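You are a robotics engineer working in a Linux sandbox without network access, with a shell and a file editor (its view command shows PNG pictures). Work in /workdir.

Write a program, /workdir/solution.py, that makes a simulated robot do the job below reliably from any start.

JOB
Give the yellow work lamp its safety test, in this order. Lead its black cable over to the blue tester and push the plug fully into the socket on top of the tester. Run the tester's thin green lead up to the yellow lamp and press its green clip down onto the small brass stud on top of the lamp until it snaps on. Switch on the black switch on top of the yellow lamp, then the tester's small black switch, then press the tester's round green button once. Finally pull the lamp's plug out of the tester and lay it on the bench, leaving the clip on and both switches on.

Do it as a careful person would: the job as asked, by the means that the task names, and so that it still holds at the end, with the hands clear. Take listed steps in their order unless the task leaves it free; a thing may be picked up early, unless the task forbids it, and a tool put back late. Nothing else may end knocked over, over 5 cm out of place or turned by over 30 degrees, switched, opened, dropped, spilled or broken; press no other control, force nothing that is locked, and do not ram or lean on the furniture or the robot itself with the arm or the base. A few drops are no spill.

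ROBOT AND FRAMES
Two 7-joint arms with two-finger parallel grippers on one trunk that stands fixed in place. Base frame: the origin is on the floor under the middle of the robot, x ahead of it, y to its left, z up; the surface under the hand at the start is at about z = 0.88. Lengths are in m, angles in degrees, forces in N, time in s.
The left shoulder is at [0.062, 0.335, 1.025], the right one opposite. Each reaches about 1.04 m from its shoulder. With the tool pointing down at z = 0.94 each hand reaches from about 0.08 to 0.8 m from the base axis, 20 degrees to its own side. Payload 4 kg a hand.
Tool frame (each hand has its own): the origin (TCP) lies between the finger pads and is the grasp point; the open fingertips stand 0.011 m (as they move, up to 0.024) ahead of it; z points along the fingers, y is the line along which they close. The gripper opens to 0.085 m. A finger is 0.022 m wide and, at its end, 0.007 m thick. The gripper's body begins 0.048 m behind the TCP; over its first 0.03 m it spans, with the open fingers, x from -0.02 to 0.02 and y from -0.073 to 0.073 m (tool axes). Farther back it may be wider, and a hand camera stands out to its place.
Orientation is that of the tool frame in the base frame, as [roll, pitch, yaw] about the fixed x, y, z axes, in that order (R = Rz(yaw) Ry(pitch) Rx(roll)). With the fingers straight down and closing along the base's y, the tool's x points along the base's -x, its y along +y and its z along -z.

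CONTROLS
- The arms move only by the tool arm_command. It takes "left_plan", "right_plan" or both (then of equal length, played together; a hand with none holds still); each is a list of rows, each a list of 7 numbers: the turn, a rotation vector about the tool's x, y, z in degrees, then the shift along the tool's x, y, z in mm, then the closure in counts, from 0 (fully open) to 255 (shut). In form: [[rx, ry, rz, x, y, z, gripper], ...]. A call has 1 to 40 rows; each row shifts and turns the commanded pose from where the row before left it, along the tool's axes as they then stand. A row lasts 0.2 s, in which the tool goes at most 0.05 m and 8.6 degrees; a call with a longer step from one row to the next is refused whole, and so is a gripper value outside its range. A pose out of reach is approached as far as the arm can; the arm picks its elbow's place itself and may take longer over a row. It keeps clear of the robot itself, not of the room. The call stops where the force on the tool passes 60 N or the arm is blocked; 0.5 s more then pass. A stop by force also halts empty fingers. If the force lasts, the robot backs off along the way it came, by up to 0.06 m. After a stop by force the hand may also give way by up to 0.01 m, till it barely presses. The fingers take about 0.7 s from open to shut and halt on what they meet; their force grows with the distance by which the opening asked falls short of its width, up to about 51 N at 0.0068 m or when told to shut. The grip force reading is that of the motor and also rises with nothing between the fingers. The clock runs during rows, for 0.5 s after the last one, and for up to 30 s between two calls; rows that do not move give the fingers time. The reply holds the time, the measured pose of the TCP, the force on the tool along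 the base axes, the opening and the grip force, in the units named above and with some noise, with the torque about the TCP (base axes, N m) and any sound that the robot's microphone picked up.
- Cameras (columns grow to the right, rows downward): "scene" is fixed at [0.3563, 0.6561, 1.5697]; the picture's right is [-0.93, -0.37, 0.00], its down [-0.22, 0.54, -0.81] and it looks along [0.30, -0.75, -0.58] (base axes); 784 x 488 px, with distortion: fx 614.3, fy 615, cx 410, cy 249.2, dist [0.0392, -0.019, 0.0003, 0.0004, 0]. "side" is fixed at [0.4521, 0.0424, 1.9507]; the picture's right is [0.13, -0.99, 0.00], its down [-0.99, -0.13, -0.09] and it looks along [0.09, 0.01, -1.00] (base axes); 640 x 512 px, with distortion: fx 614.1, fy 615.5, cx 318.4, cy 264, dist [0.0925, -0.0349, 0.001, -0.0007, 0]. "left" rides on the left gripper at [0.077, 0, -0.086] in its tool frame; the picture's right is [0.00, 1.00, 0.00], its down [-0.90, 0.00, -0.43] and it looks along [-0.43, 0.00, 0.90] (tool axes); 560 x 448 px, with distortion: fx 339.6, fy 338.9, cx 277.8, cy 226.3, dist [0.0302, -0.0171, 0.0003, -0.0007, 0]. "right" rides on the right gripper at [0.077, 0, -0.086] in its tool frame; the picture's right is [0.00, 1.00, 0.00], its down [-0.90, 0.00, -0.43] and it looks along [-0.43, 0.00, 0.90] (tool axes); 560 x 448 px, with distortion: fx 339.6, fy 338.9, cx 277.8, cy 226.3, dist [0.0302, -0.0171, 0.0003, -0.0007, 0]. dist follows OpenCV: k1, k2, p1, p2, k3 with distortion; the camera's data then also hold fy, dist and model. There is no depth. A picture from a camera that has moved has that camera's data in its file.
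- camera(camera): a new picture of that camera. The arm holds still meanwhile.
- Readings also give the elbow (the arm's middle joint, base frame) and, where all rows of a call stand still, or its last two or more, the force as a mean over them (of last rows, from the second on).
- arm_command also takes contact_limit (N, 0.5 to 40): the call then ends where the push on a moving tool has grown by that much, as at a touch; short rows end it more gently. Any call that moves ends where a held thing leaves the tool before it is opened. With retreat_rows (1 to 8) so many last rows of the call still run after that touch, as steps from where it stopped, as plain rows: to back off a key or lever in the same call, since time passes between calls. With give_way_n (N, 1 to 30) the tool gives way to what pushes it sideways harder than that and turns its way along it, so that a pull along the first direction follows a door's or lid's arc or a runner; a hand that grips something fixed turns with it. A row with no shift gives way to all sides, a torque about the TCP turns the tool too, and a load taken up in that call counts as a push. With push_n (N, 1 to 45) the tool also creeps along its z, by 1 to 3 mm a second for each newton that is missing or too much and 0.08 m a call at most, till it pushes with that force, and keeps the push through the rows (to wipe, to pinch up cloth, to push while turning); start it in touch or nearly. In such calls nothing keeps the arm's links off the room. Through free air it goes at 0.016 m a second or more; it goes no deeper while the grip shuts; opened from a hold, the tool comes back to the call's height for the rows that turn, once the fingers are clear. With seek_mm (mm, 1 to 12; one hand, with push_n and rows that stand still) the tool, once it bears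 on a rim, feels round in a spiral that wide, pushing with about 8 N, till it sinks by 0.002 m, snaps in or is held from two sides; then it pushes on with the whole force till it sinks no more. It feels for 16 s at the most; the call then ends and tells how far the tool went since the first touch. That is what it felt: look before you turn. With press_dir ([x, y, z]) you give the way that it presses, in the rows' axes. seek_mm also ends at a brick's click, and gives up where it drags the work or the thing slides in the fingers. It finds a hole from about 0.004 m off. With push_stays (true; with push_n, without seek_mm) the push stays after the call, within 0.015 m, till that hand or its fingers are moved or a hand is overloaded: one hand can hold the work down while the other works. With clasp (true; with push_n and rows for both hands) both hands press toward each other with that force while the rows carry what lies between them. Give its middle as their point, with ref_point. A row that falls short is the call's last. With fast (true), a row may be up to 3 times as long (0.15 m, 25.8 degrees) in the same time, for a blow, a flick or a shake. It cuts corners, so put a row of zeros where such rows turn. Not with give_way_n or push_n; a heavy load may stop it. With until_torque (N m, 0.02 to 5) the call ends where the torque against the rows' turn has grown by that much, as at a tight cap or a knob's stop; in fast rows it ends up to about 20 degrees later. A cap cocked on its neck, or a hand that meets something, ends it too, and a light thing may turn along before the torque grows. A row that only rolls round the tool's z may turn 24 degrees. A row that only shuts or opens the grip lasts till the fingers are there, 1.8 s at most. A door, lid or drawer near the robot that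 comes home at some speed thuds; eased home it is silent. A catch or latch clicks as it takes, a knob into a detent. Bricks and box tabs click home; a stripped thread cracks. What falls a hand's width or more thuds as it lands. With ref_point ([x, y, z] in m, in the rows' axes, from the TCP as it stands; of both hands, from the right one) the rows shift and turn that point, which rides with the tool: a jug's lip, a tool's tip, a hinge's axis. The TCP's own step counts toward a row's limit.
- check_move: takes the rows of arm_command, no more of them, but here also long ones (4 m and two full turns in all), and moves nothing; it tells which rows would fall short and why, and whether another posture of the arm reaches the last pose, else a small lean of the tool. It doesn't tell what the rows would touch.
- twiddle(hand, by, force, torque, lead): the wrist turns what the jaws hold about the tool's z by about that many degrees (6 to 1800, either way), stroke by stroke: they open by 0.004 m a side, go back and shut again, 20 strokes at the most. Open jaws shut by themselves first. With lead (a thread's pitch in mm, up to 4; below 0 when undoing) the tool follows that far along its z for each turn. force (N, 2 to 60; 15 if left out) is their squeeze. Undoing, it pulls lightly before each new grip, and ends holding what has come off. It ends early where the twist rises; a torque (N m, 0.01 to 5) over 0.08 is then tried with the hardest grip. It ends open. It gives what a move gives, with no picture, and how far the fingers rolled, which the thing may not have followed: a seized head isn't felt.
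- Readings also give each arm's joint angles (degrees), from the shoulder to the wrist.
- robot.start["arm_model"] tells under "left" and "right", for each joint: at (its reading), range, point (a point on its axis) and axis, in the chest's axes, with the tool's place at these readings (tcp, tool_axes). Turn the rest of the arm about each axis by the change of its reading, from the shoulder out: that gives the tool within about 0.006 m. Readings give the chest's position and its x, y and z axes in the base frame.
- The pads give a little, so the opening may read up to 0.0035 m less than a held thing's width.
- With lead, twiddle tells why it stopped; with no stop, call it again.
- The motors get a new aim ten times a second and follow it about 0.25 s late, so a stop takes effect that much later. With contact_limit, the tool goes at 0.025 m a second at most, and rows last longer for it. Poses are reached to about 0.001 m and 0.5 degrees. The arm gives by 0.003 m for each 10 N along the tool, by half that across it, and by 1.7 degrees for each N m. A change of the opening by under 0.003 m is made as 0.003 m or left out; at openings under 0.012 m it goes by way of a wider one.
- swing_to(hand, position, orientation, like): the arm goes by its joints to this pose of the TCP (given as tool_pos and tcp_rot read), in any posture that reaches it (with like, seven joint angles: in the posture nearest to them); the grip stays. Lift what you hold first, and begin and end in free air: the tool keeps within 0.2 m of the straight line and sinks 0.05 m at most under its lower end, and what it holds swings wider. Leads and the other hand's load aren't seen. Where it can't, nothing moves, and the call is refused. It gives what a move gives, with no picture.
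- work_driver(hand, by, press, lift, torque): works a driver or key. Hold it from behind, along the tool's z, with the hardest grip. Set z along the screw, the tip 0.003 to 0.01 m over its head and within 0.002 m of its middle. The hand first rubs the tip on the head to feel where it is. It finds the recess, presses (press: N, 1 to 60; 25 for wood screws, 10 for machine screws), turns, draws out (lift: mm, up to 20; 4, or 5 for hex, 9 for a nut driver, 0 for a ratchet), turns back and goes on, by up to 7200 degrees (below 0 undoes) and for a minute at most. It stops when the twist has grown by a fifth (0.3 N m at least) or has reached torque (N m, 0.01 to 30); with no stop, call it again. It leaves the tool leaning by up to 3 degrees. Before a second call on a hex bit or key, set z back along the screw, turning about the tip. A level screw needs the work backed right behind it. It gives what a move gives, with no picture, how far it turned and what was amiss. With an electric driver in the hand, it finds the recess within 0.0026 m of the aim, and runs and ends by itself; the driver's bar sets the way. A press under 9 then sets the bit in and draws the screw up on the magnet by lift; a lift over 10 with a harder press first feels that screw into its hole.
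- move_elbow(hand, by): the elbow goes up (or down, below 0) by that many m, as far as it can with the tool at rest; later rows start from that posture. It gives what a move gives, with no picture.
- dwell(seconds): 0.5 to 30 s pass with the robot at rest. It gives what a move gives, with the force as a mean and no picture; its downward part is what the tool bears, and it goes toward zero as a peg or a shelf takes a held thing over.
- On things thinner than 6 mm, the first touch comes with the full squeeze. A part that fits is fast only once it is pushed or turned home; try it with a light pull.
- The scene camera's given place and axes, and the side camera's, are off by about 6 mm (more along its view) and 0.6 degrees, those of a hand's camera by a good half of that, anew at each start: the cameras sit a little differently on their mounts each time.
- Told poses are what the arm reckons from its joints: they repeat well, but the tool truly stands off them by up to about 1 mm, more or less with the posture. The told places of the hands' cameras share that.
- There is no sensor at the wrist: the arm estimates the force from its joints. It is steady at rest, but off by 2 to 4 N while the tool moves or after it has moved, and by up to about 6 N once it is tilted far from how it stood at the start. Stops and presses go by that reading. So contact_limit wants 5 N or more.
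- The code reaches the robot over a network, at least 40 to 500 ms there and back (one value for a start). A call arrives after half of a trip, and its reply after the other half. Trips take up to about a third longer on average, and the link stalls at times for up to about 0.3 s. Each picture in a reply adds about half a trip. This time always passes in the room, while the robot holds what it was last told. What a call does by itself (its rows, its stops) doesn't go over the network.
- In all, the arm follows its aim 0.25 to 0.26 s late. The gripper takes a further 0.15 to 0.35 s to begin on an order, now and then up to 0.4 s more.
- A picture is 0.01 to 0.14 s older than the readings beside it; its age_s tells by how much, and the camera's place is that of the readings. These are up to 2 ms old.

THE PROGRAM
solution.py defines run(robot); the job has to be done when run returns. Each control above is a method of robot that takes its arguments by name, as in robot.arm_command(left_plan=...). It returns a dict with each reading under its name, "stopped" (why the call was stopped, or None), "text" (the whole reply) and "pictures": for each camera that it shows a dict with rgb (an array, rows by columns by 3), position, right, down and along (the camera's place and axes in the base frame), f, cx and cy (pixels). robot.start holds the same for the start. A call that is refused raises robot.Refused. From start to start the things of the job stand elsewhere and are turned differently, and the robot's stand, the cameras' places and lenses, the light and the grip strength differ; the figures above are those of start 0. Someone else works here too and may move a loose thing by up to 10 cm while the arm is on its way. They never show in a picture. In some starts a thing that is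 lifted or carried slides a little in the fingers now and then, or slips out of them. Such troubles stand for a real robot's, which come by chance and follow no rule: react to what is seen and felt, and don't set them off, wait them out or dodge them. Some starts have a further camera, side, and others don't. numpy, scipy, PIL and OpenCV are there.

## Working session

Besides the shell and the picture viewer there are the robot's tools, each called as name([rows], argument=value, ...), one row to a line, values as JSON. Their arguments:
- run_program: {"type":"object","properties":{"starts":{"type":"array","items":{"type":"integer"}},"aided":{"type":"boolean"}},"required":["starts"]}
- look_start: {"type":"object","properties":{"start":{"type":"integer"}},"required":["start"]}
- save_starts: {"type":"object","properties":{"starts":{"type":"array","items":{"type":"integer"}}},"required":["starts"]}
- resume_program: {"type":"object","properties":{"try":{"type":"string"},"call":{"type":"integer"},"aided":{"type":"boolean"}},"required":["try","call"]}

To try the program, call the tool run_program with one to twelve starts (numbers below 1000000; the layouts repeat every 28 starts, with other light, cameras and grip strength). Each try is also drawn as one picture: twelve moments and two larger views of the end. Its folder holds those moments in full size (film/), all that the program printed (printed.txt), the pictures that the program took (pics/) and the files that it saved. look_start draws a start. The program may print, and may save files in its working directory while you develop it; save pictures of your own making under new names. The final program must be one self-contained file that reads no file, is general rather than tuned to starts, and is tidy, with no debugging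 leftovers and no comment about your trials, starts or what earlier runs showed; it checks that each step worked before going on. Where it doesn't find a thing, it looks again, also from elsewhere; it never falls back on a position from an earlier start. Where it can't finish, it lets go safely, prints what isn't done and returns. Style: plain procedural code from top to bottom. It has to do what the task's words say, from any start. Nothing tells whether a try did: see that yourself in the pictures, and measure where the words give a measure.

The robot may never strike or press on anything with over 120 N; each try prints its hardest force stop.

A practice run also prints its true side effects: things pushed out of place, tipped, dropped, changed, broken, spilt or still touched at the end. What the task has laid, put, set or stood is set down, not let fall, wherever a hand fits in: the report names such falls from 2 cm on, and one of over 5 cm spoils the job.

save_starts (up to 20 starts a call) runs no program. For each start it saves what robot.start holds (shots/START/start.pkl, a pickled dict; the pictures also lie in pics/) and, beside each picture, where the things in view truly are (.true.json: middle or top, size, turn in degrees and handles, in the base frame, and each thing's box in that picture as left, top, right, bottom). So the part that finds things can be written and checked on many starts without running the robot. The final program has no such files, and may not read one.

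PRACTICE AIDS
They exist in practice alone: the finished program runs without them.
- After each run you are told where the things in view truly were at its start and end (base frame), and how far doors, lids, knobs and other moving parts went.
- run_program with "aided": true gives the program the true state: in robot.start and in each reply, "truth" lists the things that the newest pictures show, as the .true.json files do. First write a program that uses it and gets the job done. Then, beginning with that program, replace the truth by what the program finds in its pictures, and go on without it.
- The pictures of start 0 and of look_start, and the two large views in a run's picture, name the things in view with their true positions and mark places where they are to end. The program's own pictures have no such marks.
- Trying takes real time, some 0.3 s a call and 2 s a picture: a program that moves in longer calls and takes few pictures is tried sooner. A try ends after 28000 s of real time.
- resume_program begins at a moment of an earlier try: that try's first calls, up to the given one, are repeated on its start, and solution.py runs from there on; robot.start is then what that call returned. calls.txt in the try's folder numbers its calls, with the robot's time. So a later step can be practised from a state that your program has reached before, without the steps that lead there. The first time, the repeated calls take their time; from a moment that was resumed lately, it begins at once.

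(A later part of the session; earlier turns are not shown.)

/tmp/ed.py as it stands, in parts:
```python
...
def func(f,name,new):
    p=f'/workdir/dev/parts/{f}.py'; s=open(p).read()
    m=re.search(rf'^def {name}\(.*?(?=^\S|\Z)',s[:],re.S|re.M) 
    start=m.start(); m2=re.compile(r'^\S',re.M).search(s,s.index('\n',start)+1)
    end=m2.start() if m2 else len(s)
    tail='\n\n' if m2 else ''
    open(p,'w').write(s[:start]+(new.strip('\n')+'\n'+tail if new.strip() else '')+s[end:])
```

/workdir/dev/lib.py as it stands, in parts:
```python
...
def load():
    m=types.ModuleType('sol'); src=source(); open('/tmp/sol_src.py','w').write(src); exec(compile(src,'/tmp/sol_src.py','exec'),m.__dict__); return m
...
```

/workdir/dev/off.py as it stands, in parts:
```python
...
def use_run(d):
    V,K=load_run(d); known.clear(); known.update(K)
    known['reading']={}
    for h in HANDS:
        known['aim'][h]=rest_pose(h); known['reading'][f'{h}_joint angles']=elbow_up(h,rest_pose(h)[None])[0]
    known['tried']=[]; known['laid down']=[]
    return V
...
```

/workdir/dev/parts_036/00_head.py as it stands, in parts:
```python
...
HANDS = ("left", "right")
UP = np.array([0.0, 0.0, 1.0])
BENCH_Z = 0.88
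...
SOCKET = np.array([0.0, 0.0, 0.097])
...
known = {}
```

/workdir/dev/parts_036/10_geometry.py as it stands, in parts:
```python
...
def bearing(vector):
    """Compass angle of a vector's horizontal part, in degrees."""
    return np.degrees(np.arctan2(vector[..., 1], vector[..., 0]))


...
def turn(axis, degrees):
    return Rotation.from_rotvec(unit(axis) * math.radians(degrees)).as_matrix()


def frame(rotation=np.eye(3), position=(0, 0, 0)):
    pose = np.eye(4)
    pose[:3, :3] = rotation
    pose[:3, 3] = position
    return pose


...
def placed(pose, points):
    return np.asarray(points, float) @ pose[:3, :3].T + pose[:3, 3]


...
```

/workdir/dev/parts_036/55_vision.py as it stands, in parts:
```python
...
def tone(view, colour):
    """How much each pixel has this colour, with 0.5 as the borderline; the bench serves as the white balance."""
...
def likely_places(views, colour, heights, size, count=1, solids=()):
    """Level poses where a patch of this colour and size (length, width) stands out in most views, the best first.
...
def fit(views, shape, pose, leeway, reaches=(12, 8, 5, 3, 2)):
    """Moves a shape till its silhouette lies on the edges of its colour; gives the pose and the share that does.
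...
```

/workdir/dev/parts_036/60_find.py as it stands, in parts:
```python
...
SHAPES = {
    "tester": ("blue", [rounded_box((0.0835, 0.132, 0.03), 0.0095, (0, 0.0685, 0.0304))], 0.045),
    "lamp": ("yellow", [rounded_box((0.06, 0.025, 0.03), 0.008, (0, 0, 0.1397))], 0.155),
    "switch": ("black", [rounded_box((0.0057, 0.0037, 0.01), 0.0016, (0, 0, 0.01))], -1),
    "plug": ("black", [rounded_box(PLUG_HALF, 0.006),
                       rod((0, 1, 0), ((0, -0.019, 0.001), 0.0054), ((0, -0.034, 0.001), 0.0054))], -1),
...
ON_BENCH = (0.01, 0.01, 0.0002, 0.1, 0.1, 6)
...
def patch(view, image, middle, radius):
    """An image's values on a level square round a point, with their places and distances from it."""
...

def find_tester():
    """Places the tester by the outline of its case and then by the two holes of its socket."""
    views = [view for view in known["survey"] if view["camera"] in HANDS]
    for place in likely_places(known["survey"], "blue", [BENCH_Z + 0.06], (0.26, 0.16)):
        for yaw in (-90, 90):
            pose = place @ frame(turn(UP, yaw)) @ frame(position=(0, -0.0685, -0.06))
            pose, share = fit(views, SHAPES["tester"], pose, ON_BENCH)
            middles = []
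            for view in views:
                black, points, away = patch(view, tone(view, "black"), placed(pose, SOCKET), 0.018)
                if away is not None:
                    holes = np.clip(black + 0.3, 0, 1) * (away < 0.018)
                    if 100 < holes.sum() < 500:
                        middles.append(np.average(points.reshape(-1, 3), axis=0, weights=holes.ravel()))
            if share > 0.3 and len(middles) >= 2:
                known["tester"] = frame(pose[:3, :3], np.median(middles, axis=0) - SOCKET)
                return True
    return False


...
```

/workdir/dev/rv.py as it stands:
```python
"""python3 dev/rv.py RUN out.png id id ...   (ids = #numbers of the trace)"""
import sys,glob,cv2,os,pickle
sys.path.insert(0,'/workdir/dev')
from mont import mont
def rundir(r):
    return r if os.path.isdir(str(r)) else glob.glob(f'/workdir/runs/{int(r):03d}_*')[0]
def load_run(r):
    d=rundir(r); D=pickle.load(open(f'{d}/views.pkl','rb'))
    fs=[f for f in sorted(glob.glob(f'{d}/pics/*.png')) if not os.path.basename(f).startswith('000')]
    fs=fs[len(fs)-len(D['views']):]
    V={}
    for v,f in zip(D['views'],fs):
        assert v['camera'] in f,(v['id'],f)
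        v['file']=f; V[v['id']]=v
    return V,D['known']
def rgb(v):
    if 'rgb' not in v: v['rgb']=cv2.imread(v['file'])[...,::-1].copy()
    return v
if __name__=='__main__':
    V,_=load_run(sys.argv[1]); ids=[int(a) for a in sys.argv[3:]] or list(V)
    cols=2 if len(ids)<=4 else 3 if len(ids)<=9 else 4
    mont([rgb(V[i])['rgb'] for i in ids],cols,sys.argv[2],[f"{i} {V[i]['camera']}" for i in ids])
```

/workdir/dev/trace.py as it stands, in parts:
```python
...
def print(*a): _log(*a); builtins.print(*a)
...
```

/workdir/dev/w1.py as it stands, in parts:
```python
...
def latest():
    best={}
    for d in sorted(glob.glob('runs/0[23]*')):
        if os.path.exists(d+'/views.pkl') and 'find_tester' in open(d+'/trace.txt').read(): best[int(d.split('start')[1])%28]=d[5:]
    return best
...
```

View /tmp/a.png

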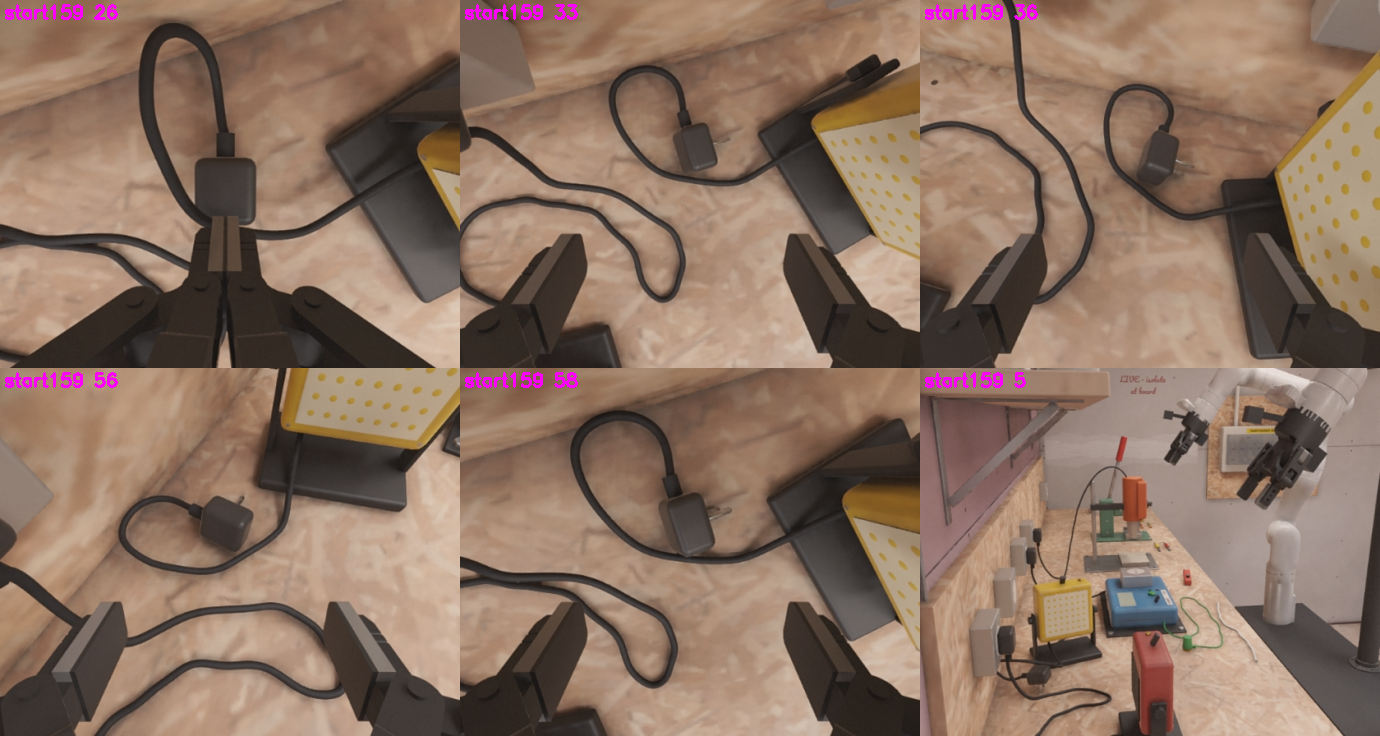

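```bash
cd /workdir; python3 - <<'E'
import sys; sys.path.insert(0,'dev')
from off import *
import glob,re
T={0:None}
for d in sorted(glob.glob('runs/03[56]*')):
    V=use_run(d); k=int(d.split('start')[1])%28
    import json
    t=[x for f in glob.glob(f'shots/{k}/pics/*.true.json') for x in json.load(open(f))['things'] if x['name'].startswith('test outlet')][0]
    print(d, np.round((known['tester'][:2,3]-t['centre'][:2])*1000,1), round(bearing(known['tester'][:3,0]),2), {h:np.round(Rotation.from_matrix(m[:3,:3]).as_rotvec(degrees=True),2).tolist()+np.round(m[:3,3]*1000,1).tolist() for h,m in known['mount error'].items()})
E
cat dev/parts/50_camera.py; grep -n "switch_is_on" runs/036_start152/trace.txt | cut -c1-150;  grep -n "turn_lever left tester\|turn_lever right tester" -A16 runs/036_start152/trace.txt | cut -c1-200
```

```text
runs/035_start115 [-0.  -1.3] -0.08 {'left': [0.05, 0.03, 0.15, 2.1, -2.8, 6.9], 'right': [-0.03, -0.04, -0.1, 0.5, -0.5, 6.2]}
runs/035_start117 [-0.6  1.4] -0.11 {'left': [-0.15, -0.39, -0.38, -0.6, 2.1, 3.6], 'right': [-0.29, 0.06, 0.07, 0.3, 1.4, -1.6]}
runs/035_start118 [-1.6  0.8] -0.09 {'left': [-0.22, -0.12, 0.13, 0.3, -3.5, -2.6], 'right': [0.17, -0.17, 0.2, -1.1, -0.3, -2.2]}
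runs/035_start119 [-0.7  0.2] -0.02 {'left': [0.02, 0.11, -0.07, 0.1, -0.5, 1.8], 'right': [0.19, 0.2, -0.44, -2.9, 2.5, 5.2]}
runs/035_start120 [ 0.6 -1. ] -0.32 {'left': [0.1, 0.25, -0.0, 2.2, 3.6, -0.8], 'right': [0.24, -0.21, 0.57, 0.5, 2.6, -3.6]}
runs/035_start121 [-0.9  0.6] -0.01 {'left': [-0.02, -0.17, 0.11, 2.0, 2.1, 3.7], 'right': [0.16, 0.33, -0.16, -0.9, 1.2, 2.8]}
runs/035_start122 [-0.5  0.9] -0.11 {'left': [0.28, 0.05, -0.15, 0.1, -1.2, -4.2], 'right': [0.27, 0.3, 0.04, -4.2, 4.1, -2.8]}
runs/035_start123 [-0.6  0.4] -0.18 {'left': [0.59, 0.27, 0.33, -3.9, 3.6, -4.2], 'right': [0.02, -0.1, -0.24, -3.2, -1.3, 4.4]}
runs/035_start127 [-1.2 -0.5] -0.1 {'left': [0.35, -0.01, 0.24, 1.6, 0.4, -3.6], 'right': [-0.07, 0.38, 0.05, -1.8, 2.4, 12.3]}
runs/035_start128 [-1.5  0.7] -0.5 {'left': [0.11, -0.18, 0.08, 0.2, -3.0, 1.0], 'right': [-0.17, 0.04, -0.47, 4.6, -1.7, -0.8]}
runs/035_start131 [0.5 0.5] 0.18 {'left': [0.28, 0.24, 0.09, -0.1, -1.3, -0.3], 'right': [0.21, -0.24, -0.4, -0.7, 1.7, -1.9]}
runs/035_start132 [-1.1 -0.3] -0.1 {'left': [-0.02, 0.09, 0.45, 1.7, 4.5, -0.6], 'right': [0.09, 0.13, -0.25, 0.7, -0.5, -0.0]}
runs/036_start143 [0.6 0.6] -0.05 {'left': [-0.19, 0.22, -0.78, -1.1, 0.5, 0.8], 'right': [-0.06, -0.51, 0.33, -2.8, 3.6, -2.7]}
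runs/036_start144 [1.3 1.5] -0.01 {'left': [0.06, 0.27, -0.18, -1.3, 2.5, 1.6], 'right': [0.13, 0.21, 0.24, -1.7, -1.8, 2.8]}
runs/036_start150 [-0.8 -0. ] -0.02 {'left': [0.08, -0.17, -0.09, 0.9, -2.2, -4.0], 'right': [0.07, 0.24, 0.02, -2.7, 1.3, 7.3]}
runs/036_start151 [-1.8  1.8] 0.05 {'left': [-0.01, 0.13, -0.36, -5.8, 0.7, 4.6], 'right': [0.09, -0.04, -0.33, -3.8, -0.8, -4.3]}
runs/036_start152 [-0.8 -4.3] -0.02 {'left': [-0.25, -0.25, 0.13, 0.6, -0.1, 3.1], 'right': [-0.05, 0.27, -0.03, 2.8, 4.7, -5.2]}
runs/036_start155 [1.2 0.4] -0.21 {'left': [0.11, -0.06, 0.58, 0.8, 1.1, 0.2], 'right': [0.32, 0.33, 0.05, -1.8, 1.7, 8.0]}
runs/036_start159 [-1.7 -0.3] -0.13 {'left': [-0.08, 0.03, 0.02, 1.8, 1.8, 3.8], 'right': [-0.27, -0.08, 0.06, 1.7, 1.5, 4.5]}
runs/036_start160 [-0.5 -0.2] 0.09 {'left': [0.0, -0.38, 0.29, -1.0, -0.4, 3.8], 'right': [0.45, 0.02, 0.06, 3.6, -1.6, -0.4]}
runs/036_start162 [-0.2  0.6] -0.17 {'left': [-0.11, 0.26, 0.33, -3.3, -3.2, 1.5], 'right': [0.32, 0.17, 0.13, 0.9, -0.6, 1.4]}
runs/036_start164 [-0.6 -0.2] -0.05 {'left': [0.17, 0.06, 0.14, -0.4, 1.2, 7.4], 'right': [-0.04, 0.08, -0.08, -2.3, -1.0, -2.8]}
runs/036_start166 [-0.5  0.5] -0.06 {'left': [0.22, 0.36, -0.22, 4.0, 1.2, 1.8], 'right': [0.09, 0.12, 0.02, 0.3, 2.2, -2.8]}
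runs/036_start167 [-1.1 -0.5] -0.37 {'left': [-0.07, 0.07, -0.38, -3.1, -0.8, -0.2], 'right': [-0.14, 0.01, 0.1, -0.9, 0.4, 6.1]}


# ---------------------------------------------------------------- cameras

def take_picture(camera):
    """A new view: the picture, the camera's corrected pose and, for a hand camera, the hand's state."""
    picture = call("camera", camera=camera)["pictures"][camera]
    view = {"camera": camera, "fy": picture["f"], "dist": np.zeros(5), **picture}
    view["told"] = frame(unit([view["right"], view["down"], view["along"]]).T, view["position"])
    view["pose"] = view["told"] @ known["mount error"].get(camera, np.eye(4))
    view["screens"] = [screen for hand in HANDS for screen in hand_boxes(hand, camera)]
    if camera in HANDS:
        view["tool"] = measured(camera)
    if camera not in known["gain"]:
        balance(view)
    return view


def project(view, points):
    local = (np.asarray(points, float) - view["pose"][:3, 3]) @ view["pose"][:3, :3]
    depth = np.maximum(local[..., 2], 1e-3)
    x, y = np.clip(local[..., 0] / depth, -1.5, 1.5), np.clip(local[..., 1] / depth, -1.5, 1.5)
    k1, k2, p1, p2, k3 = view["dist"]
    square = x * x + y * y
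    scale = 1 + square * (k1 + square * (k2 + square * k3))
    across = x * scale + 2 * p1 * x * y + p2 * (square + 2 * x * x)
    down = y * scale + p1 * (square + 2 * y * y) + 2 * p2 * x * y
    return np.stack([view["f"] * across + view["cx"], view["fy"] * down + view["cy"]], axis=-1)


def camera_rays(view, pixels):
    """Directions of these pixels in the camera's own axes."""
    lens = np.array([[view["f"], 0, view["cx"]], [0, view["fy"], view["cy"]], [0, 0, 1]])
    flat = cv2.undistortPoints(np.asarray(pixels, float).reshape(-1, 1, 2), lens, np.array(view["dist"], float))
    return unit(np.c_[flat[:, 0], np.ones(len(flat))])


def on_plane(pose, rays, height):
    """Where rays from a camera pose meet a level plane."""
    rays = rays @ pose[:3, :3].T
    return pose[:3, 3] + rays * ((height - pose[2, 3]) / rays[:, 2])[:, None]


def sample(image, pixels):
    """Image values at a grid or list of pixel positions; zero outside the picture."""
    grid = np.asarray(pixels, np.float32).reshape(len(pixels), -1, 2)
    return cv2.remap(np.asarray(image, np.float32), grid[..., 0], grid[..., 1], cv2.INTER_LINEAR)


def viewing_pose(target, distance, heading, tilt, roll=0.0):
    """The tool pose from which the hand camera has target in clear view, just beyond the fingertips."""
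    pose = tool_pose(target, heading, tilt, roll)
    return shifted(pose, -pose[:3, :3] @ (CAMERA_PLACE + distance * CAMERA_SIGHT))


def calibrate(hand, views):
    """Finds how the hand camera sits on its mount, from the grain of the bench as seen from several poses."""
    finder = cv2.SIFT_create(1500, contrastThreshold=0.008)
    features = []
    for view in views:
        spots, looks = finder.detectAndCompute(cv2.cvtColor(view["rgb"], cv2.COLOR_RGB2GRAY), None)
        features.append((camera_rays(view, [spot.pt for spot in spots]), looks))
    pairs = []
    for first, second in itertools.combinations(range(len(views)), 2):
        matches = cv2.BFMatcher(crossCheck=True).match(features[first][1], features[second][1])
        rays = features[first][0][[m.queryIdx for m in matches]], features[second][0][[m.trainIdx for m in matches]]
        gap = on_plane(views[first]["told"], rays[0], BENCH_Z) - on_plane(views[second]["told"], rays[1], BENCH_Z)
        close = np.linalg.norm(gap, axis=1) < 0.02
        pairs.append((views[first]["told"], rays[0][close], views[second]["told"], rays[1][close]))

    def misfit(guess):
        error, height = small_move(guess[:6]), BENCH_Z + guess[6]
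        gaps = [(on_plane(one @ error, rays, height) - on_plane(two @ error, others, height))[:, :2].ravel()
                for one, rays, two, others in pairs]
        return np.concatenate(gaps + [guess * [0.1, 0.1, 0.1, 0.05, 0.05, 0.05, 0.2]])

    guess = np.zeros(7)
    for scale in (0.004, 0.0015, 0.0005):
        guess = least_squares(misfit, guess, loss="cauchy", f_scale=scale, x_scale=0.001).x
    known["mount error"][hand] = small_move(guess[:6])
    for view in views:
        view["pose"] = view["told"] @ known["mount error"][hand]
195: 220.4      switch_is_on v85 [[626.4, 284.7, 1051.0] [-0.0, -0.0, 110.4]] -> True
214: 250.1      switch_is_on v94 [[519.2, 10.7, 941.1] [0.0, 0.0, -90.0]] -> False
315: 341.5    switch_is_on v136 [[626.7, 284.6, 1051.0] [-0.0, -0.0, 110.8]] -> True
318: 341.5    switch_is_on v134 [[519.2, 10.7, 941.1] [0.0, 0.0, -90.0]] -> False
202: 232.8    turn_lever right tester arr(6, 4, 4)
203- 237.3      #87 arm_c R 15  [485.2, 11.8, 999.3] [179.9, -30.3, 0.3] q [34, 24, -25, 96, 45, 53, -80] F [-0.3, 0.3, -1.2] w 0.022 
204- 237.3      travel right [[485.8, 10.7, 999.0] [-180.0, -30.0, -0.0]] -> True cpu 0.5
205- 240.0      #88 arm_c R 8 {'contact_limit': 8} [503.4, 10.4, 968.8] [-180.0, -30.3, 0.3] q [34, 27, -23, 97, 48, 48, -82] F [-0.6, 1.6, 0.7] w 0.022 
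206- 241.5      #89 arm_c R 1  [502.9, 14.5, 969.3] [-179.6, -30.4, 0.3] q [34, 27, -23, 96, 48, 48, -82] F [2.2, 4.9, -2.0] w 0.012 
207- 245.1      #90 arm_c R 13  [527.6, 14.5, 973.3] [-179.7, 14.4, 0.5] q [22, 55, -35, 40, 18, 101, -44] F [1.2, 7.2, -1.7] w 0.012 
208- 246.9      #91 arm_c R 1  [527.6, 14.6, 973.3] [-179.7, 14.4, 0.4] q [22, 55, -35, 40, 18, 101, -44] F [-1.5, 0.5, -0.8] w 0.0216 ['heard: click']
209- 248.5      #92 arm_c R 3  [527.6, 14.6, 973.3] [-179.7, 14.4, 0.4] q [22, 55, -35, 40, 18, 101, -44] F [-1.6, 0.6, -0.8] w 0.0216 
210- 250.1      #93 arm_c R 3  [532.0, 10.9, 990.9] [-179.9, 14.9, 0.3] q [23, 56, -34, 35, 18, 105, -43] F [-0.2, -0.2, -1.1] w 0.0216 
211- 250.1      #94 pic right
212- 250.1      fit (v94) [[519.2, 10.7, 941.1] [30.0, 0.0, -90.0]] (4,2) -> ([[519.2, 10.7, 941.1] [30.0, 0.0, -90.0]],0.000)
213- 250.1      fit (v94) [[519.2, 10.7, 941.1] [-30.0, 0.0, -90.0]] (4,2) -> ([[519.2, 10.7, 941.1] [-30.0, 0.0, -90.0]],0.000)
214- 250.1      switch_is_on v94 [[519.2, 10.7, 941.1] [0.0, 0.0, -90.0]] -> False
215- 250.1    turn_lever -> True cpu 0.7
216- 250.1  switch_on -> True cpu 7.3
217-Done: switch the tester on
218- 250.1  run_test
```

```bash
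cd /workdir; cat dev/parts/55_vision.py
```

```text
# ---------------------------------------------------------------- finding shapes in pictures

def tone(view, colour):
    """How much each pixel has this colour, with 0.5 as the borderline; the bench serves as the white balance."""
    if colour not in view:
        red, green, blue = np.moveaxis(view["rgb"] * known["gain"][view["camera"]], -1, 0)
        most, least = np.maximum.reduce([red, green, blue]), np.minimum.reduce([red, green, blue])
        excess = {"black": lambda: (128 - 2 * most + least - 2 * np.maximum(blue - red - 10, 0)) / 110,
                  "yellow": lambda: ((np.minimum(red, green) - blue) / (green + 20) - 0.41) / 0.35,
                  "green": lambda: ((green - np.maximum(red, blue)) / (green + 20) - 0.13) / 0.42,
                  "blue": lambda: ((blue - red) / (blue + 20) - 0.25) / 0.45,
                  "red": lambda: ((red - np.maximum(green, blue)) / (red + 20) - 0.42) / 0.2}
        view[colour] = np.clip(0.5 + excess[colour](), -1.0, 1.1).astype(np.float32)
    return view[colour]


def in_picture(view, pixels, border=2):
    height, width = view["rgb"].shape[:2]
    return ((pixels > border) & (pixels < np.array([width, height]) - 1 - border)).all(axis=-1)


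def grid(xs, ys, height):
    return np.stack(np.broadcast_arrays(xs[:, None], ys[None], height), axis=-1)


def balance(view):
    """Sets a camera's colour gains from a view that is mostly bench."""
    pixels = project(view, grid(np.arange(0.4, 0.86, 0.01), np.arange(-0.4, 0.45, 0.01), BENCH_Z))
    colours = sample(view["rgb"], pixels)[in_picture(view, pixels)]
    wood = colours[(colours[:, 0] > np.maximum(colours[:, 1], 90)) & (colours[:, 1] > 0.9 * colours[:, 2])]
    gain = np.array([205, 170, 145]) / np.median(wood, axis=0) if len(wood) > 50 else np.full(3, 1.15)
    known["gain"][view["camera"]] = gain.astype(np.float32)


def hand_boxes(hand, camera):
    """Boxes round the parts of a hand that can hide things from a camera."""
    tip, half = tip_reach(opening(hand)), opening(hand) / 2
    parts = [((-0.0125, half - 0.0012, tip - 0.04), (0.0125, half + 0.009, tip + 0.0015)),
             ((-0.02, half - 0.001, -0.06), (0.02, half + 0.035, tip - 0.034))]
    boxes = [box(measured(hand) @ frame(turn(UP, side)), low, high) for side in (0, 180) for low, high in parts]
    if camera != hand:
        boxes += [box(measured(hand), (-0.045, -0.06, -0.3), (0.045, 0.06, -0.055)),
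                  box(measured(hand), (0.0, -0.035, -0.13), (0.105, 0.035, -0.08))]
    return boxes


def hidden(origin, points, boxes):
    """Which points cannot be seen from origin for these boxes."""
    covered = np.zeros(np.shape(points)[:-1], bool)
    for to_box, half in boxes:
        start = placed(to_box, origin)
        step = placed(to_box, points) - start + 1e-12
        low, high = (-half - start) / step, (half - start) / step
        enter, leave = np.minimum(low, high).max(axis=-1), np.maximum(low, high).min(axis=-1)
        covered |= (enter < leave) & (enter < 1) & (leave > 0)
    return covered


def over_bench(points):
    if "tester" not in known:
        return np.ones(points.shape[:-1], bool)
    return box_distance(box(known["tester"], *BENCH_TOP), points) < 0


def likely_places(views, colour, heights, size, count=1, solids=()):
    """Level poses where a patch of this colour and size (length, width) stands out in most views, the best first.

    It is not sought within the solids, which are boxes, nor expected in views where they hide it.
    """
    cell = min(0.005, size[1] / 6)
    xs, ys = np.arange(0.27, 1.02, cell), np.arange(-0.55, 0.66, cell)
    rim = np.arange(-size[0] / 2 - 0.025, size[0] / 2 + 0.025, cell)
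    rim = grid(rim - rim.mean(), rim - rim.mean(), 0.0)
    found = []
    for height in heights:
        points, shown, seen = grid(xs, ys, height), 0.0, 0.0
        free = over_bench(points) & (room_at(points, solids) > size[1] / 4 if solids else True)
        for view in views:
            pixels = project(view, points)
            visible = in_picture(view, pixels) & free
            if "tool" in view:
                visible &= (pixels[..., 1] < view["cy"] + 55) | (np.abs(pixels[..., 0] - view["cx"]) < 100)
            visible[visible] = ~hidden(view["pose"][:3, 3], points[visible], solids)
            shown = shown + visible * np.clip(2 * sample(tone(view, colour), pixels) - 0.5, 0, 1)
            seen = seen + visible
        share = (shown / np.maximum(seen, min(2.3, len(views)))).astype(np.float32) ** 2
        for yaw in range(0, 180, 10) if size[0] > size[1] else [0]:
            beyond = (np.abs(rim @ turn(UP, yaw))[..., :2] - np.array(size) / 2).max(axis=-1)
            inner, outer = beyond < -0.002, (beyond > 0.008) & (beyond < 0.022)
            score = cv2.filter2D(share, -1, inner / inner.sum() - outer / outer.sum())
            for _ in range(count):
                best = np.unravel_index(np.argmax(score), score.shape)
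                found.append((score[best], frame(turn(UP, yaw), points[best])))
                score[np.linalg.norm(points - points[best], axis=-1) < 0.04] = 0
    places = []
    for score, pose in sorted(found, key=lambda entry: -entry[0]):
        if score > 0.12 and all(np.linalg.norm(pose[:2, 3] - other[:2, 3]) > 0.03 for other in places):
            places.append(pose)
    return places[:count]


def rounded_box(half, radius, middle=(0, 0, 0)):
    round_off = unit([step for step in itertools.product(range(4), repeat=3) if sum(step) == 3])
    return np.vstack([(np.array(half) - radius + radius * round_off) * signs
                      for signs in itertools.product((-1, 1), repeat=3)]) + middle


def rod(axis, *rings):
    """Corners of a turned body: each ring is its middle and its radius."""
    across = unit(np.cross(axis, [0.6, 0.48, 0.64]))
    spokes = np.array([turn(axis, degrees) @ across for degrees in range(0, 360, 15)])
    return np.vstack([middle + radius * spokes for middle, radius in rings])


def outline(view, parts, pose, spacing):
    """Points on the visible silhouette of a thing made of convex parts (in its own frame), and their normals."""
    hulls = []
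    for part in parts:
        flat = project(view, placed(pose, part))
        order = cv2.convexHull(flat.astype(np.float32), returnPoints=False)[:, 0]
        order = np.r_[order, order[0]]
        hulls.append((part[order], flat[order], unit(np.diff(flat[order], axis=0))[:, ::-1] * [1, -1]))
    points, normals = [], []
    for hull in hulls:
        corners, flat, outward = hull
        run_up = np.r_[0, np.cumsum(np.linalg.norm(np.diff(flat, axis=0), axis=1))]
        at = np.arange(0, run_up[-1] - 1e-6, max(spacing, run_up[-1] / 250))
        spots = np.stack([np.interp(at, run_up, column) for column in corners.T], axis=-1)
        pixels = project(view, placed(pose, spots))
        free = in_picture(view, pixels, 5)
        for other in hulls:
            if other is not hull:
                free &= ((pixels[:, None] - other[1][:-1]) * other[2]).sum(axis=-1).max(axis=1) > 1.5
        points.append(spots[free])
        normals.append(outward[np.searchsorted(run_up, at, "right") - 1][free])
    points, normals = np.vstack(points), np.vstack(normals)
    visible = ~hidden(view["pose"][:3, 3], placed(pose, points), view["screens"])
    return points[visible], normals[visible]


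def edges_near(view, colour, pixels, normals, reach):
    """How far out along each normal the colour ends (px), and whether it ends within reach at all."""
    steps = np.arange(-reach - 2, reach + 2.1, 0.5)
    profile = sample(tone(view, colour), pixels[:, None] + steps[:, None] * normals[:, None])
    fall = profile[:, :-6] - profile[:, 6:]
    proper = (profile[:, :-6] > 0.25) & (profile[:, 6:] < 0.5) & (fall > 0.25)
    merit = (proper * fall / (1 + (steps[3:-3] / reach) ** 2))[:, 1:-1]
    rows, best = np.arange(len(pixels)), np.argmax(merit, axis=1) + 1
    before, peak, after = fall[rows, best - 1], fall[rows, best], fall[rows, best + 1]
    fine = np.clip(0.5 * (after - before) / np.maximum(2 * peak - before - after, 1e-3), -1.5, 1.5)
    return steps[best + 3] + 0.5 * fine, merit.max(axis=1) > 0


def fit(views, shape, pose, leeway, reaches=(12, 8, 5, 3, 2)):
    """Moves a shape till its silhouette lies on the edges of its colour; gives the pose and the share that does.

    leeway is how far the pose may be off, as a shift (m) and a turn (degrees) in the shape's own axes.
    """
    colour, parts, floor = shape
    scale, first, guess, share = np.array(leeway) * np.r_[np.ones(3), np.radians(np.ones(3))], pose, np.zeros(6), 0.0
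    for reach in reaches:
        slopes, gaps, total = [], [], 0
        nudged = np.array([first @ small_move(scale * (guess + step)) for step in 1e-3 * np.eye(6)])
        for view in views:
            points, normals = outline(view, parts, pose, 2.0)
            points, normals = points[points[:, 2] > floor], normals[points[:, 2] > floor]
            if len(points):
                pixels = project(view, placed(pose, points))
                gap, found = edges_near(view, colour, pixels, normals, reach)
                moved = project(view, points @ nudged[:, :3, :3].transpose(0, 2, 1) + nudged[:, None, :3, 3])
                slopes.append((1e3 * (moved - pixels) * normals).sum(axis=-1).T[found])
                gaps.append(gap[found])
                total += len(points)
        if sum(map(len, gaps)) < 15:
            return pose, 0.0
        slopes, gaps, change = np.vstack(slopes), np.concatenate(gaps), np.zeros(6)
        for _ in range(4):
            weighted = slopes.T * 0.3 / (1 + ((gaps - slopes @ change) / (0.35 * reach)) ** 2)
            change = np.linalg.solve(weighted @ slopes + np.eye(6), weighted @ gaps - guess)
        guess = guess + change
        pose = first @ small_move(scale * guess)
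        share = np.exp(-0.5 * ((gaps - slopes @ change) / 1.1) ** 2).sum() / max(total, 40)
    return pose, share
```

```bash
cd /workdir; cat > dev/t1.py <<'E'
import sys; sys.path.insert(0,'dev')
from off import *
import glob,re,json
for d in sorted(glob.glob('runs/03[1256]*')):
    if not os.path.exists(d+'/views.pkl'): continue
    V=use_run(d); k=int(d.split('start')[1])%28
    t=np.array([x for f in glob.glob(f'shots/{k}/pics/*.true.json') for x in json.load(open(f))['things'] if x['name'].startswith('test outlet')][0]['centre'])
    vs=[rgb(V[i]) for i in sorted(V) if V[i]['camera'] in HANDS][:8]
    pose,share=fit(vs,SHAPES['tester'],known['tester'],ON_BENCH)
    out=[]
    for view in vs:
        black, points, away = patch(view, tone(view, "black"), placed(pose, SOCKET), 0.018)
        if away is not None:
            holes = np.clip(black + 0.3, 0, 1) * (away < 0.018)
            if 100<holes.sum()<500:
                m=np.average(points.reshape(-1, 3), axis=0, weights=holes.ravel()); out.append(f"{view['camera'][0]}{holes.sum():.0f}:{(m-t)[0]*1000:.1f},{(m-t)[1]*1000:.1f}")
    print(d[5:], 'got',np.round((known['tester'][:2,3]-t[:2])*1000,1),'case',np.round((pose[:2,3]-t[:2])*1000,1),*out)
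E
python3 dev/t1.py
```

```text
031_start59 got [-1.3 -1.1] case [-1.5 -2.9] r285:-1.5,-1.9 r278:-1.2,-1.1 l289:1.6,-0.7 r247:-1.3,-0.6 r291:-1.6,-1.1
031_start61 got [-0.8 -0.2] case [-0.9 -1.3] r307:-0.9,-1.0 r298:-0.8,-0.1 r296:-0.8,-0.1 r316:-1.0,-0.2
031_start62 got [-0.8  1.4] case [-0.6  0.6] r352:-0.8,1.0 l306:-1.0,1.5 r349:-0.5,2.1 r306:-0.6,1.2
031_start64 got [-1.5  0.2] case [-1.6 -0.9] r352:-2.0,-0.6 l292:-0.6,-0.0 r245:-1.2,1.3 r165:-1.6,0.3
031_start65 got [-0.8  1.2] case [ 0.  -0.3] r338:-0.9,0.5 l269:0.7,3.4 r266:-0.7,1.3 r214:-0.8,1.2
031_start66 got [-0.1  0.4] case [ 0.2 -1.1] r330:-0.2,-0.4 r248:0.2,0.7 r214:-0.2,0.1
031_start68 got [-1.6 -0.8] case [-1.8 -6.9] r282:-1.6,-1.0 l128:-2.0,-3.4 r290:-1.6,-1.3 r286:-1.6,-1.0
031_start69 got [0.1 0.3] case [ 0.4 -5.4] r323:0.0,0.1 r351:0.4,0.1 l256:2.5,0.5 r306:0.1,0.2 r313:-0.0,0.3
031_start70 got [-2.   1.4] case [-1.4 -0.2] r352:-1.9,0.2 r333:-1.9,1.4 r277:-2.0,1.6
031_start73 got [-0.3  0. ] case [-0.2 -0.8] r321:-0.3,-0.1 r344:-0.2,0.7 r330:-0.3,0.0
031_start74 got [-0.8 -1. ] case [-0.3 -1.7] r312:-1.6,-1.5 l407:1.4,-2.0 r376:-0.2,1.1 r259:-1.2,-0.6
031_start91 got [0.6 0.5] case [ 0.3 -1.5] r257:0.4,-0.6 r258:0.6,0.3 l254:0.6,1.0 r188:0.7,0.5 r199:0.3,0.5
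032_start77 got [ 0.  -1.9] case [-0.5 -3.2] r255:-0.4,-2.8 r299:-0.0,-2.1 l241:1.8,0.1 r257:0.0,-1.6
032_start78 got [0.3 0.1] case [ 0.5 -1.4] r339:0.4,-1.0 l202:-0.5,1.1 r306:0.5,-0.1 r270:0.4,0.3
032_start79 got [-0.8 -1.4] case [-0.9 -5.2] r333:-0.8,-1.8 l239:-1.9,0.9 r497:0.5,-2.1 r263:-0.6,-1.0
032_start80 got [0.6 0.2] case [ 1.1 -2.4] r322:0.7,-0.7 l361:0.7,1.7 r254:0.8,0.2
032_start81 got [-0.9  1.6] case [-0.3 -0.1] r354:-1.2,0.6 r316:-0.3,1.8 r312:-0.8,1.6
032_start82 got [-0.9  0.3] case [-1.2 -0.5] r285:-1.0,-0.1 r306:-0.7,0.4 r290:-0.8,0.6 r276:-1.0,0.2
032_start83 got [-0.  -0.2] case [ 0.3 -2.1] r303:0.1,-0.7 l347:-0.6,3.0 r270:-0.1,-0.1 r288:0.2,-0.3
032_start84 got [-0.6  1.8] case [-0.1  0.4] r316:-0.6,1.2 l296:1.2,2.9 r365:-0.4,1.8 r285:-0.7,1.9
032_start85 got [-1.2  0.2] case [-1.1 -1.1] r327:-1.4,-1.6 l341:-1.3,2.4 r299:-0.5,0.3 r247:-1.0,0.1
032_start86 got [ 0.6 -1.2] case [ 0.2 -4. ] r286:0.3,-2.4 r328:0.8,-1.1 r276:0.8,-0.5 r290:0.3,-1.4
032_start88 got [-0.5 -1.7] case [-1.  -6.4] r265:-0.4,-1.5 l216:-0.6,-9.3 r203:-0.5,-1.0 r329:-0.8,-1.9
032_start98 got [-1.4  1.7] case [-0.9 -0.5] r332:-1.3,0.9 r272:-1.6,1.9 r209:-1.2,1.7
035_start115 got [-0.  -1.3] case [-0.8 -2.7] r255:-0.4,-1.8 r264:0.2,-1.3 l313:-1.9,0.8 r264:0.0,-1.0 r259:-0.0,-1.6
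035_start117 got [-0.6  1.4] case [-1.   0.3] r232:-0.7,0.8 r244:-0.4,1.6 r237:-0.5,1.7 r220:-0.7,1.3
035_start118 got [-1.6  0.8] case [-1.5 -0.3] r353:-1.9,-0.3 l303:-1.5,2.3 r320:-1.5,0.8 r295:-1.6,0.8
035_start119 got [-0.7  0.2] case [ 0.4 -2. ] r308:-0.1,1.2 r318:-1.0,0.3 l444:1.3,-0.4 r279:-1.4,0.0 r285:-0.6,0.5
035_start120 got [ 0.6 -1. ] case [ 1.1 -3.3] r335:0.7,-0.7 l302:0.7,2.0 r267:-0.1,-1.8 r278:1.0,-1.2
035_start121 got [-0.9  0.6] case [-0.9 -0.9] r331:-1.3,-1.3 l262:-0.5,3.7 r282:-0.5,1.1 r203:-1.0,0.2
035_start122 got [-0.5  0.9] case [-0.5 -0.4] r324:-0.4,1.0 r286:-0.4,1.0 r343:-0.4,0.9 r296:-0.5,0.7
035_start123 got [-0.6  0.4] case [-0.4 -0.9] r364:-1.3,-0.6 l373:-0.1,0.4 r349:-0.4,1.2 r284:-0.8,0.3
035_start127 got [-1.2 -0.5] case [-0.8 -1.8] r332:-1.2,-1.4 r322:-0.5,0.2 r270:-1.1,-0.5
035_start128 got [-1.5  0.7] case [ 0.4 -4. ] r357:-1.6,-0.1 l354:1.9,1.3 r244:-1.6,0.5 r236:-1.2,1.1
035_start131 got [0.5 0.5] case [ 0.1 -2.2] r248:0.2,-0.7 r281:0.6,0.5 l268:0.5,1.4 r217:0.5,0.7 r253:0.1,-0.1
035_start132 got [-1.1 -0.3] case [-0.6 -1.5] r301:-0.6,-0.3 r317:-1.1,-0.2 r258:-1.1,-0.7 r345:-1.1,-0.3
036_start143 got [0.6 0.6] case [ 1.1 -2. ] r305:0.7,0.6 r276:0.6,0.6 l376:2.9,-2.3 r283:0.4,0.7 r276:0.6,0.4
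036_start144 got [1.3 1.5] case [ 0.7 -1.5] r293:1.4,0.9 l329:0.0,4.1 r274:1.3,2.0 r325:1.4,0.6
036_start150 got [-0.8 -0. ] case [-0.5 -0.8] r340:-0.7,-0.3 r347:-0.5,0.5 r333:-0.7,-0.1
036_start151 got [-1.8  1.8] case [-1.3  0.5] r350:-1.7,1.0 r365:-1.3,1.9 r249:-1.8,1.8
036_start152 got [-0.8 -4.3] case [-1.2 -8.6] r312:-0.7,-4.6 l174:-1.2,-11.6 r266:-0.5,-3.6 r310:-0.9,-4.4
036_start155 got [1.2 0.4] case [ 1.7 -0.7] r332:1.3,0.3 r290:1.2,1.0 r307:1.4,0.4
036_start159 got [-1.7 -0.3] case [-2.  -1.2] r301:-1.8,-1.0 r299:-1.7,-0.5 l325:-1.0,3.2 r270:-1.8,-0.3 r280:-1.8,-0.2
036_start160 got [-0.5 -0.2] case [-1.  -1.6] r327:-1.1,-1.6 r344:-0.5,-0.2 r310:-0.5,0.1
036_start162 got [-0.2  0.6] case [ 0.1 -0.6] r316:-0.3,-0.3 r303:-0.2,0.6 l249:0.1,4.5 r298:-0.1,1.0 r242:-0.4,0.4
036_start164 got [-0.6 -0.2] case [-0.3 -1.2] r349:-0.4,-1.2 r362:-0.6,-0.3 l279:-1.1,0.5 r349:-0.4,-0.1
036_start166 got [-0.5  0.5] case [-0.7 -0.3] r299:-0.9,-0.3 r324:-0.4,0.6 r310:-0.3,1.0 r305:-0.7,0.5
036_start167 got [-1.1 -0.5] case [-1.  -1.4] r315:-1.4,-1.0 r434:-0.4,-0.5 r288:-1.1,-0.2
```

```bash
cd /workdir; python3 - <<'E'
import sys; sys.path.insert(0,'dev')
from ed import *
func('60_find','find_tester','''def between_holes(views, near):
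    """For each view that shows two dark holes near a place, the point between them."""
    middles = []
    for view in views:
        black, points, away = patch(view, tone(view, "black"), near, 0.018)
        if away is not None:
            holes = np.clip(black + 0.3, 0, 1) * (away < 0.018)
            if 100 < holes.sum() < 500:
                middles.append(np.average(points.reshape(-1, 3), axis=0, weights=holes.ravel()))
    return middles


def find_tester():
    """Places the tester by the outline of its case and then by the two holes of its socket."""
    views = [view for view in known["survey"] if view["camera"] in HANDS]
    for place in likely_places(known["survey"], "blue", [BENCH_Z + 0.06], (0.26, 0.16)):
        for yaw in (-90, 90):
            pose = place @ frame(turn(UP, yaw)) @ frame(position=(0, -0.0685, -0.06))
            pose, share = fit(views, SHAPES["tester"], pose, ON_BENCH)
            for _ in range(3):
                middles = between_holes(views, placed(pose, SOCKET))
                if middles:
                    pose = frame(pose[:3, :3], np.median(middles, axis=0) - SOCKET)
            if share > 0.3 and len(middles) >= 2:
                known["tester"] = pose
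                return True
    return False
''')
E
cat > dev/t2.py <<'E'
import sys; sys.path.insert(0,'dev')
from off import *
import glob,re,json
E=[]
for d in sorted(glob.glob('runs/03[1256]*')):
    if not os.path.exists(d+'/views.pkl'): continue
    V=use_run(d); k=int(d.split('start')[1])%28
    t=np.array([x for f in glob.glob(f'shots/{k}/pics/*.true.json') for x in json.load(open(f))['things'] if x['name'].startswith('test outlet')][0]['centre'])
    ids=sorted(V); last=[i for i in ids if V[i]['camera'] in HANDS][7]
    known['survey']=[rgb(V[i]) for i in ids if i<=last]; old=known.pop('tester'); ok=find_tester()
    E.append([*(old[:2,3]-t[:2]),*(known['tester'][:2,3]-t[:2])])
    if np.abs(np.array(E[-1])).max()>0.0019 or not ok: print(d[5:],ok,np.round(np.array(E[-1])*1000,1))
E=np.array(E)*1000; print(E.mean(0).round(2),E.std(0).round(2),np.abs(E).max(0).round(1))
E
python3 dev/t2.py; cat dev/parts/10_geometry.py dev/parts/20_arm.py
```

```text
031_start70 True [-2.   1.4 -2.   1.4]
036_start152 True [-0.8 -4.3 -0.8 -1.1]
[-0.55  0.09 -0.55  0.21] [0.78 1.12 0.77 0.9 ] [2.  4.3 2.  1.9]


# ---------------------------------------------------------------- geometry

def unit(vector):
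    vector = np.asarray(vector, float)
    return vector / np.maximum(np.linalg.norm(vector, axis=-1, keepdims=True), 1e-12)


def wrapped(degrees):
    return (degrees + 180.0) % 360.0 - 180.0


def bearing(vector):
    """Compass angle of a vector's horizontal part, in degrees."""
    return np.degrees(np.arctan2(vector[..., 1], vector[..., 0]))


def level(degrees):
    """The horizontal unit vector with this bearing."""
    return np.array([math.cos(math.radians(degrees)), math.sin(math.radians(degrees)), 0.0])


def angle_between(first, second):
    return np.degrees(np.arccos(np.clip(np.sum(unit(first) * unit(second), axis=-1), -1, 1)))


def turn(axis, degrees):
    return Rotation.from_rotvec(unit(axis) * math.radians(degrees)).as_matrix()


def frame(rotation=np.eye(3), position=(0, 0, 0)):
    pose = np.eye(4)
    pose[:3, :3] = rotation
    pose[:3, 3] = position
    return pose


def small_move(six):
    """The pose made of a shift (m) and a rotation vector (rad)."""
    return frame(Rotation.from_rotvec(six[3:]).as_matrix(), six[:3])


def shifted(pose, by):
    return frame(position=by) @ pose


def backed(pose, distance):
    """A tool pose drawn back along its fingers."""
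    return pose @ frame(position=(0, 0, -distance))


def placed(pose, points):
    return np.asarray(points, float) @ pose[:3, :3].T + pose[:3, 3]


def inverse(pose):
    return frame(pose[:3, :3].T, -pose[:3, :3].T @ pose[:3, 3])


def turn_between(first, second):
    trace = np.sum(first[..., :3, :3] * second[..., :3, :3], axis=(-2, -1))
    return np.degrees(np.arccos(np.clip((trace - 1) / 2, -1, 1)))


def distance_between(first, second):
    return np.linalg.norm(first[..., :3, 3] - second[..., :3, 3], axis=-1)


def tool_pose(position, heading, tilt, roll=0.0):
    """Fingers leaning by tilt toward heading; with no roll the camera is on the upper side."""
    down = np.diag([1.0, -1.0, -1.0])
    return frame(turn(UP, heading) @ turn([0, 1, 0], -tilt) @ down @ turn(UP, roll), position)


def between(first, second, shares):
    """Poses on the straight way from first to second; both may be stacks of poses."""
    first, second = np.broadcast_arrays(first, second)
    spin = Rotation.from_matrix(np.swapaxes(first[..., :3, :3], -1, -2) @ second[..., :3, :3]).as_rotvec()
    poses = []
    for share in shares:
        pose = first + share * (second - first)
        pose[..., :3, :3] = first[..., :3, :3] @ Rotation.from_rotvec(spin * share).as_matrix()
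        poses.append(pose)
    return poses


def box(pose, low, high):
    """An obstacle: a box between two corners given in the axes of pose."""
    low, high = np.array(low, float), np.array(high, float)
    return inverse(pose @ frame(position=(low + high) / 2)), (high - low) / 2


def box_distance(obstacle, points):
    to_box, half = obstacle
    beyond = np.abs(placed(to_box, points)) - half
    return np.linalg.norm(np.maximum(beyond, 0), axis=-1) + np.minimum(beyond.max(axis=-1), 0)


# ---------------------------------------------------------------- model of the arms

def arm_chain(hand, angles):
    """Tool poses, joint points and joint axes for a stack of joint angles."""
    model = known["model"][hand]
    count = len(angles)
    rotation, origin = np.tile(np.eye(3), (count, 1, 1)), np.tile(known["chest"], (count, 1))
    points, axes = np.empty((count, 7, 3)), np.empty((count, 7, 3))
    for joint in range(7):
        point, axis = np.array(model["point"][joint]), unit(model["axis"][joint])
        points[:, joint], axes[:, joint] = rotation @ point + origin, rotation @ axis
        angle = np.radians(angles[:, joint] - model["at"][joint])[:, None, None]
        skew = np.cross(np.eye(3), axis)
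        rotation = rotation @ (np.eye(3) + np.sin(angle) * skew + (1 - np.cos(angle)) * (skew @ skew))
        origin = points[:, joint] - rotation @ point
    tool = np.tile(np.eye(4), (count, 1, 1))
    tool[:, :3, :3] = rotation @ unit(model["tool_axes"]).T
    tool[:, :3, 3] = rotation @ model["tcp"] + origin
    return tool, points, axes


def jacobian(tool, points, axes):
    return np.concatenate([np.cross(axes, tool[:, None, :3, 3] - points), axes], axis=2).transpose(0, 2, 1)


def pose_error(tool, goal):
    spin = goal[:, :3, :3] @ tool[:, :3, :3].transpose(0, 2, 1)
    return np.hstack([goal[:, :3, 3] - tool[:, :3, 3], Rotation.from_matrix(spin).as_rotvec()])


def step_joints(hand, angles, goal, rounds):
    """Joint angles nearer to the goal poses by the least joint motion, as the arm chooses them."""
    for _ in range(rounds):
        tool, points, axes = arm_chain(hand, angles)
        slope = jacobian(tool, points, axes)
        pull = np.linalg.solve(slope @ slope.transpose(0, 2, 1) + 1e-4 * np.eye(6), pose_error(tool, goal)[..., None])
        change = np.degrees(slope.transpose(0, 2, 1) @ pull)[..., 0]
        angles = angles + change / np.maximum(1, np.abs(change).max(axis=1, keepdims=True) / 25)
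    return angles


def elbow_up(hand, goal):
    """Joint angles for a stack of tool poses, with the elbow above the line from shoulder to wrist."""
    _, points, _ = arm_chain(hand, np.zeros((1, 7)))
    upper, fore = np.linalg.norm(points[0, 3] - points[0, 1]), np.linalg.norm(points[0, 5] - points[0, 3])
    line = goal[:, :3, 3] - WRIST_TO_TCP * goal[:, :3, 2] - points[0, 1]
    span = np.clip(np.linalg.norm(line, axis=1), 0.2, upper + fore - 0.004)
    angles = np.zeros((len(goal), 7))
    angles[:, 0] = -bearing(line) if hand == "left" else bearing(line)
    angles[:, 1] = angle_between(line, UP) - np.degrees(np.arccos((upper**2 + span**2 - fore**2) / (2 * upper * span)))
    angles[:, 3] = 180 - np.degrees(np.arccos((upper**2 + fore**2 - span**2) / (2 * upper * fore)))
    angles[:, 5] = 45.0
    for _ in range(12):
        tool, points, axes = arm_chain(hand, angles)
        wrist = axes[:, 4:].transpose(0, 2, 1)
        normal = wrist.transpose(0, 2, 1) @ wrist + 0.02 * np.eye(3)
        change = np.degrees(np.linalg.solve(normal, wrist.transpose(0, 2, 1) @ pose_error(tool, goal)[:, 3:, None]))
        angles[:, 4:] += np.clip(change[..., 0], -35, 35)
    return step_joints(hand, angles, goal, 5)


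def elbow_aside(points):
    """How far the elbow stands off the upright plane through shoulder and wrist."""
    return np.abs(np.sum((points[:, 3] - points[:, 1]) * unit(np.cross(points[:, 5] - points[:, 1], UP)), axis=1))


def tip_reach(width):
    """How far the fingertips stand ahead of the TCP at this opening."""
    return 0.024 - 0.013 * (width / OPEN) ** 2.3


def hand_balls(width):
    """Balls (x, y, z, radius) in the tool frame that cover the hand at this opening."""
    tip, half = tip_reach(width), width / 2
    finger = [(x, half + 0.004, tip - back, 0.004) for x in (-0.007, 0.007) for back in (0.004, 0.016, 0.03)]
    finger += [(0, half + 0.013, tip - 0.036, 0.014), (0, 0.5 * half + 0.028, tip - 0.058, 0.02),
               (0, 0.25 * half + 0.042, -0.07, 0.021), (0.06, 0.027, -0.172, 0.034), (-0.048, 0.01, -0.1, 0.021)]
    body = [(0, 0, -0.075, 0.032), (0, 0, -0.11, 0.042), (0.083, 0, -0.098, 0.025), (-0.048, 0, -0.125, 0.027)]
    body += [(0, 0, z, 0.048) for z in (-0.15, -0.19, -0.23, -0.27)]
    return np.array(finger + [(x, -y, z, radius) for x, y, z, radius in finger] + body)


def arm_balls(tool, points, width, load=None):
    """Centres and radii of balls that cover hand, load and arm, for stacks of postures."""
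    balls = hand_balls(width) if load is None else np.vstack([hand_balls(width), load])
    centres = [balls[:, :3] @ tool[:, :3, :3].transpose(0, 2, 1) + tool[:, None, :3, 3]]
    radii = [balls[:, 3]]
    upper_arm, forearm = (0.055, 0.05, 0.05, 0.05, 0.055, 0.07), (0.06, 0.047, 0.045, 0.05, 0.06)
    for first, last, sizes in ((1, 3, upper_arm), (3, 5, forearm)):
        share = np.linspace(0, 1, len(sizes) + 1)[1:, None]
        centres.append(points[:, None, first] * (1 - share) + points[:, None, last] * share)
        radii.append(sizes)
    return np.concatenate(centres, axis=1), np.concatenate(radii)
```

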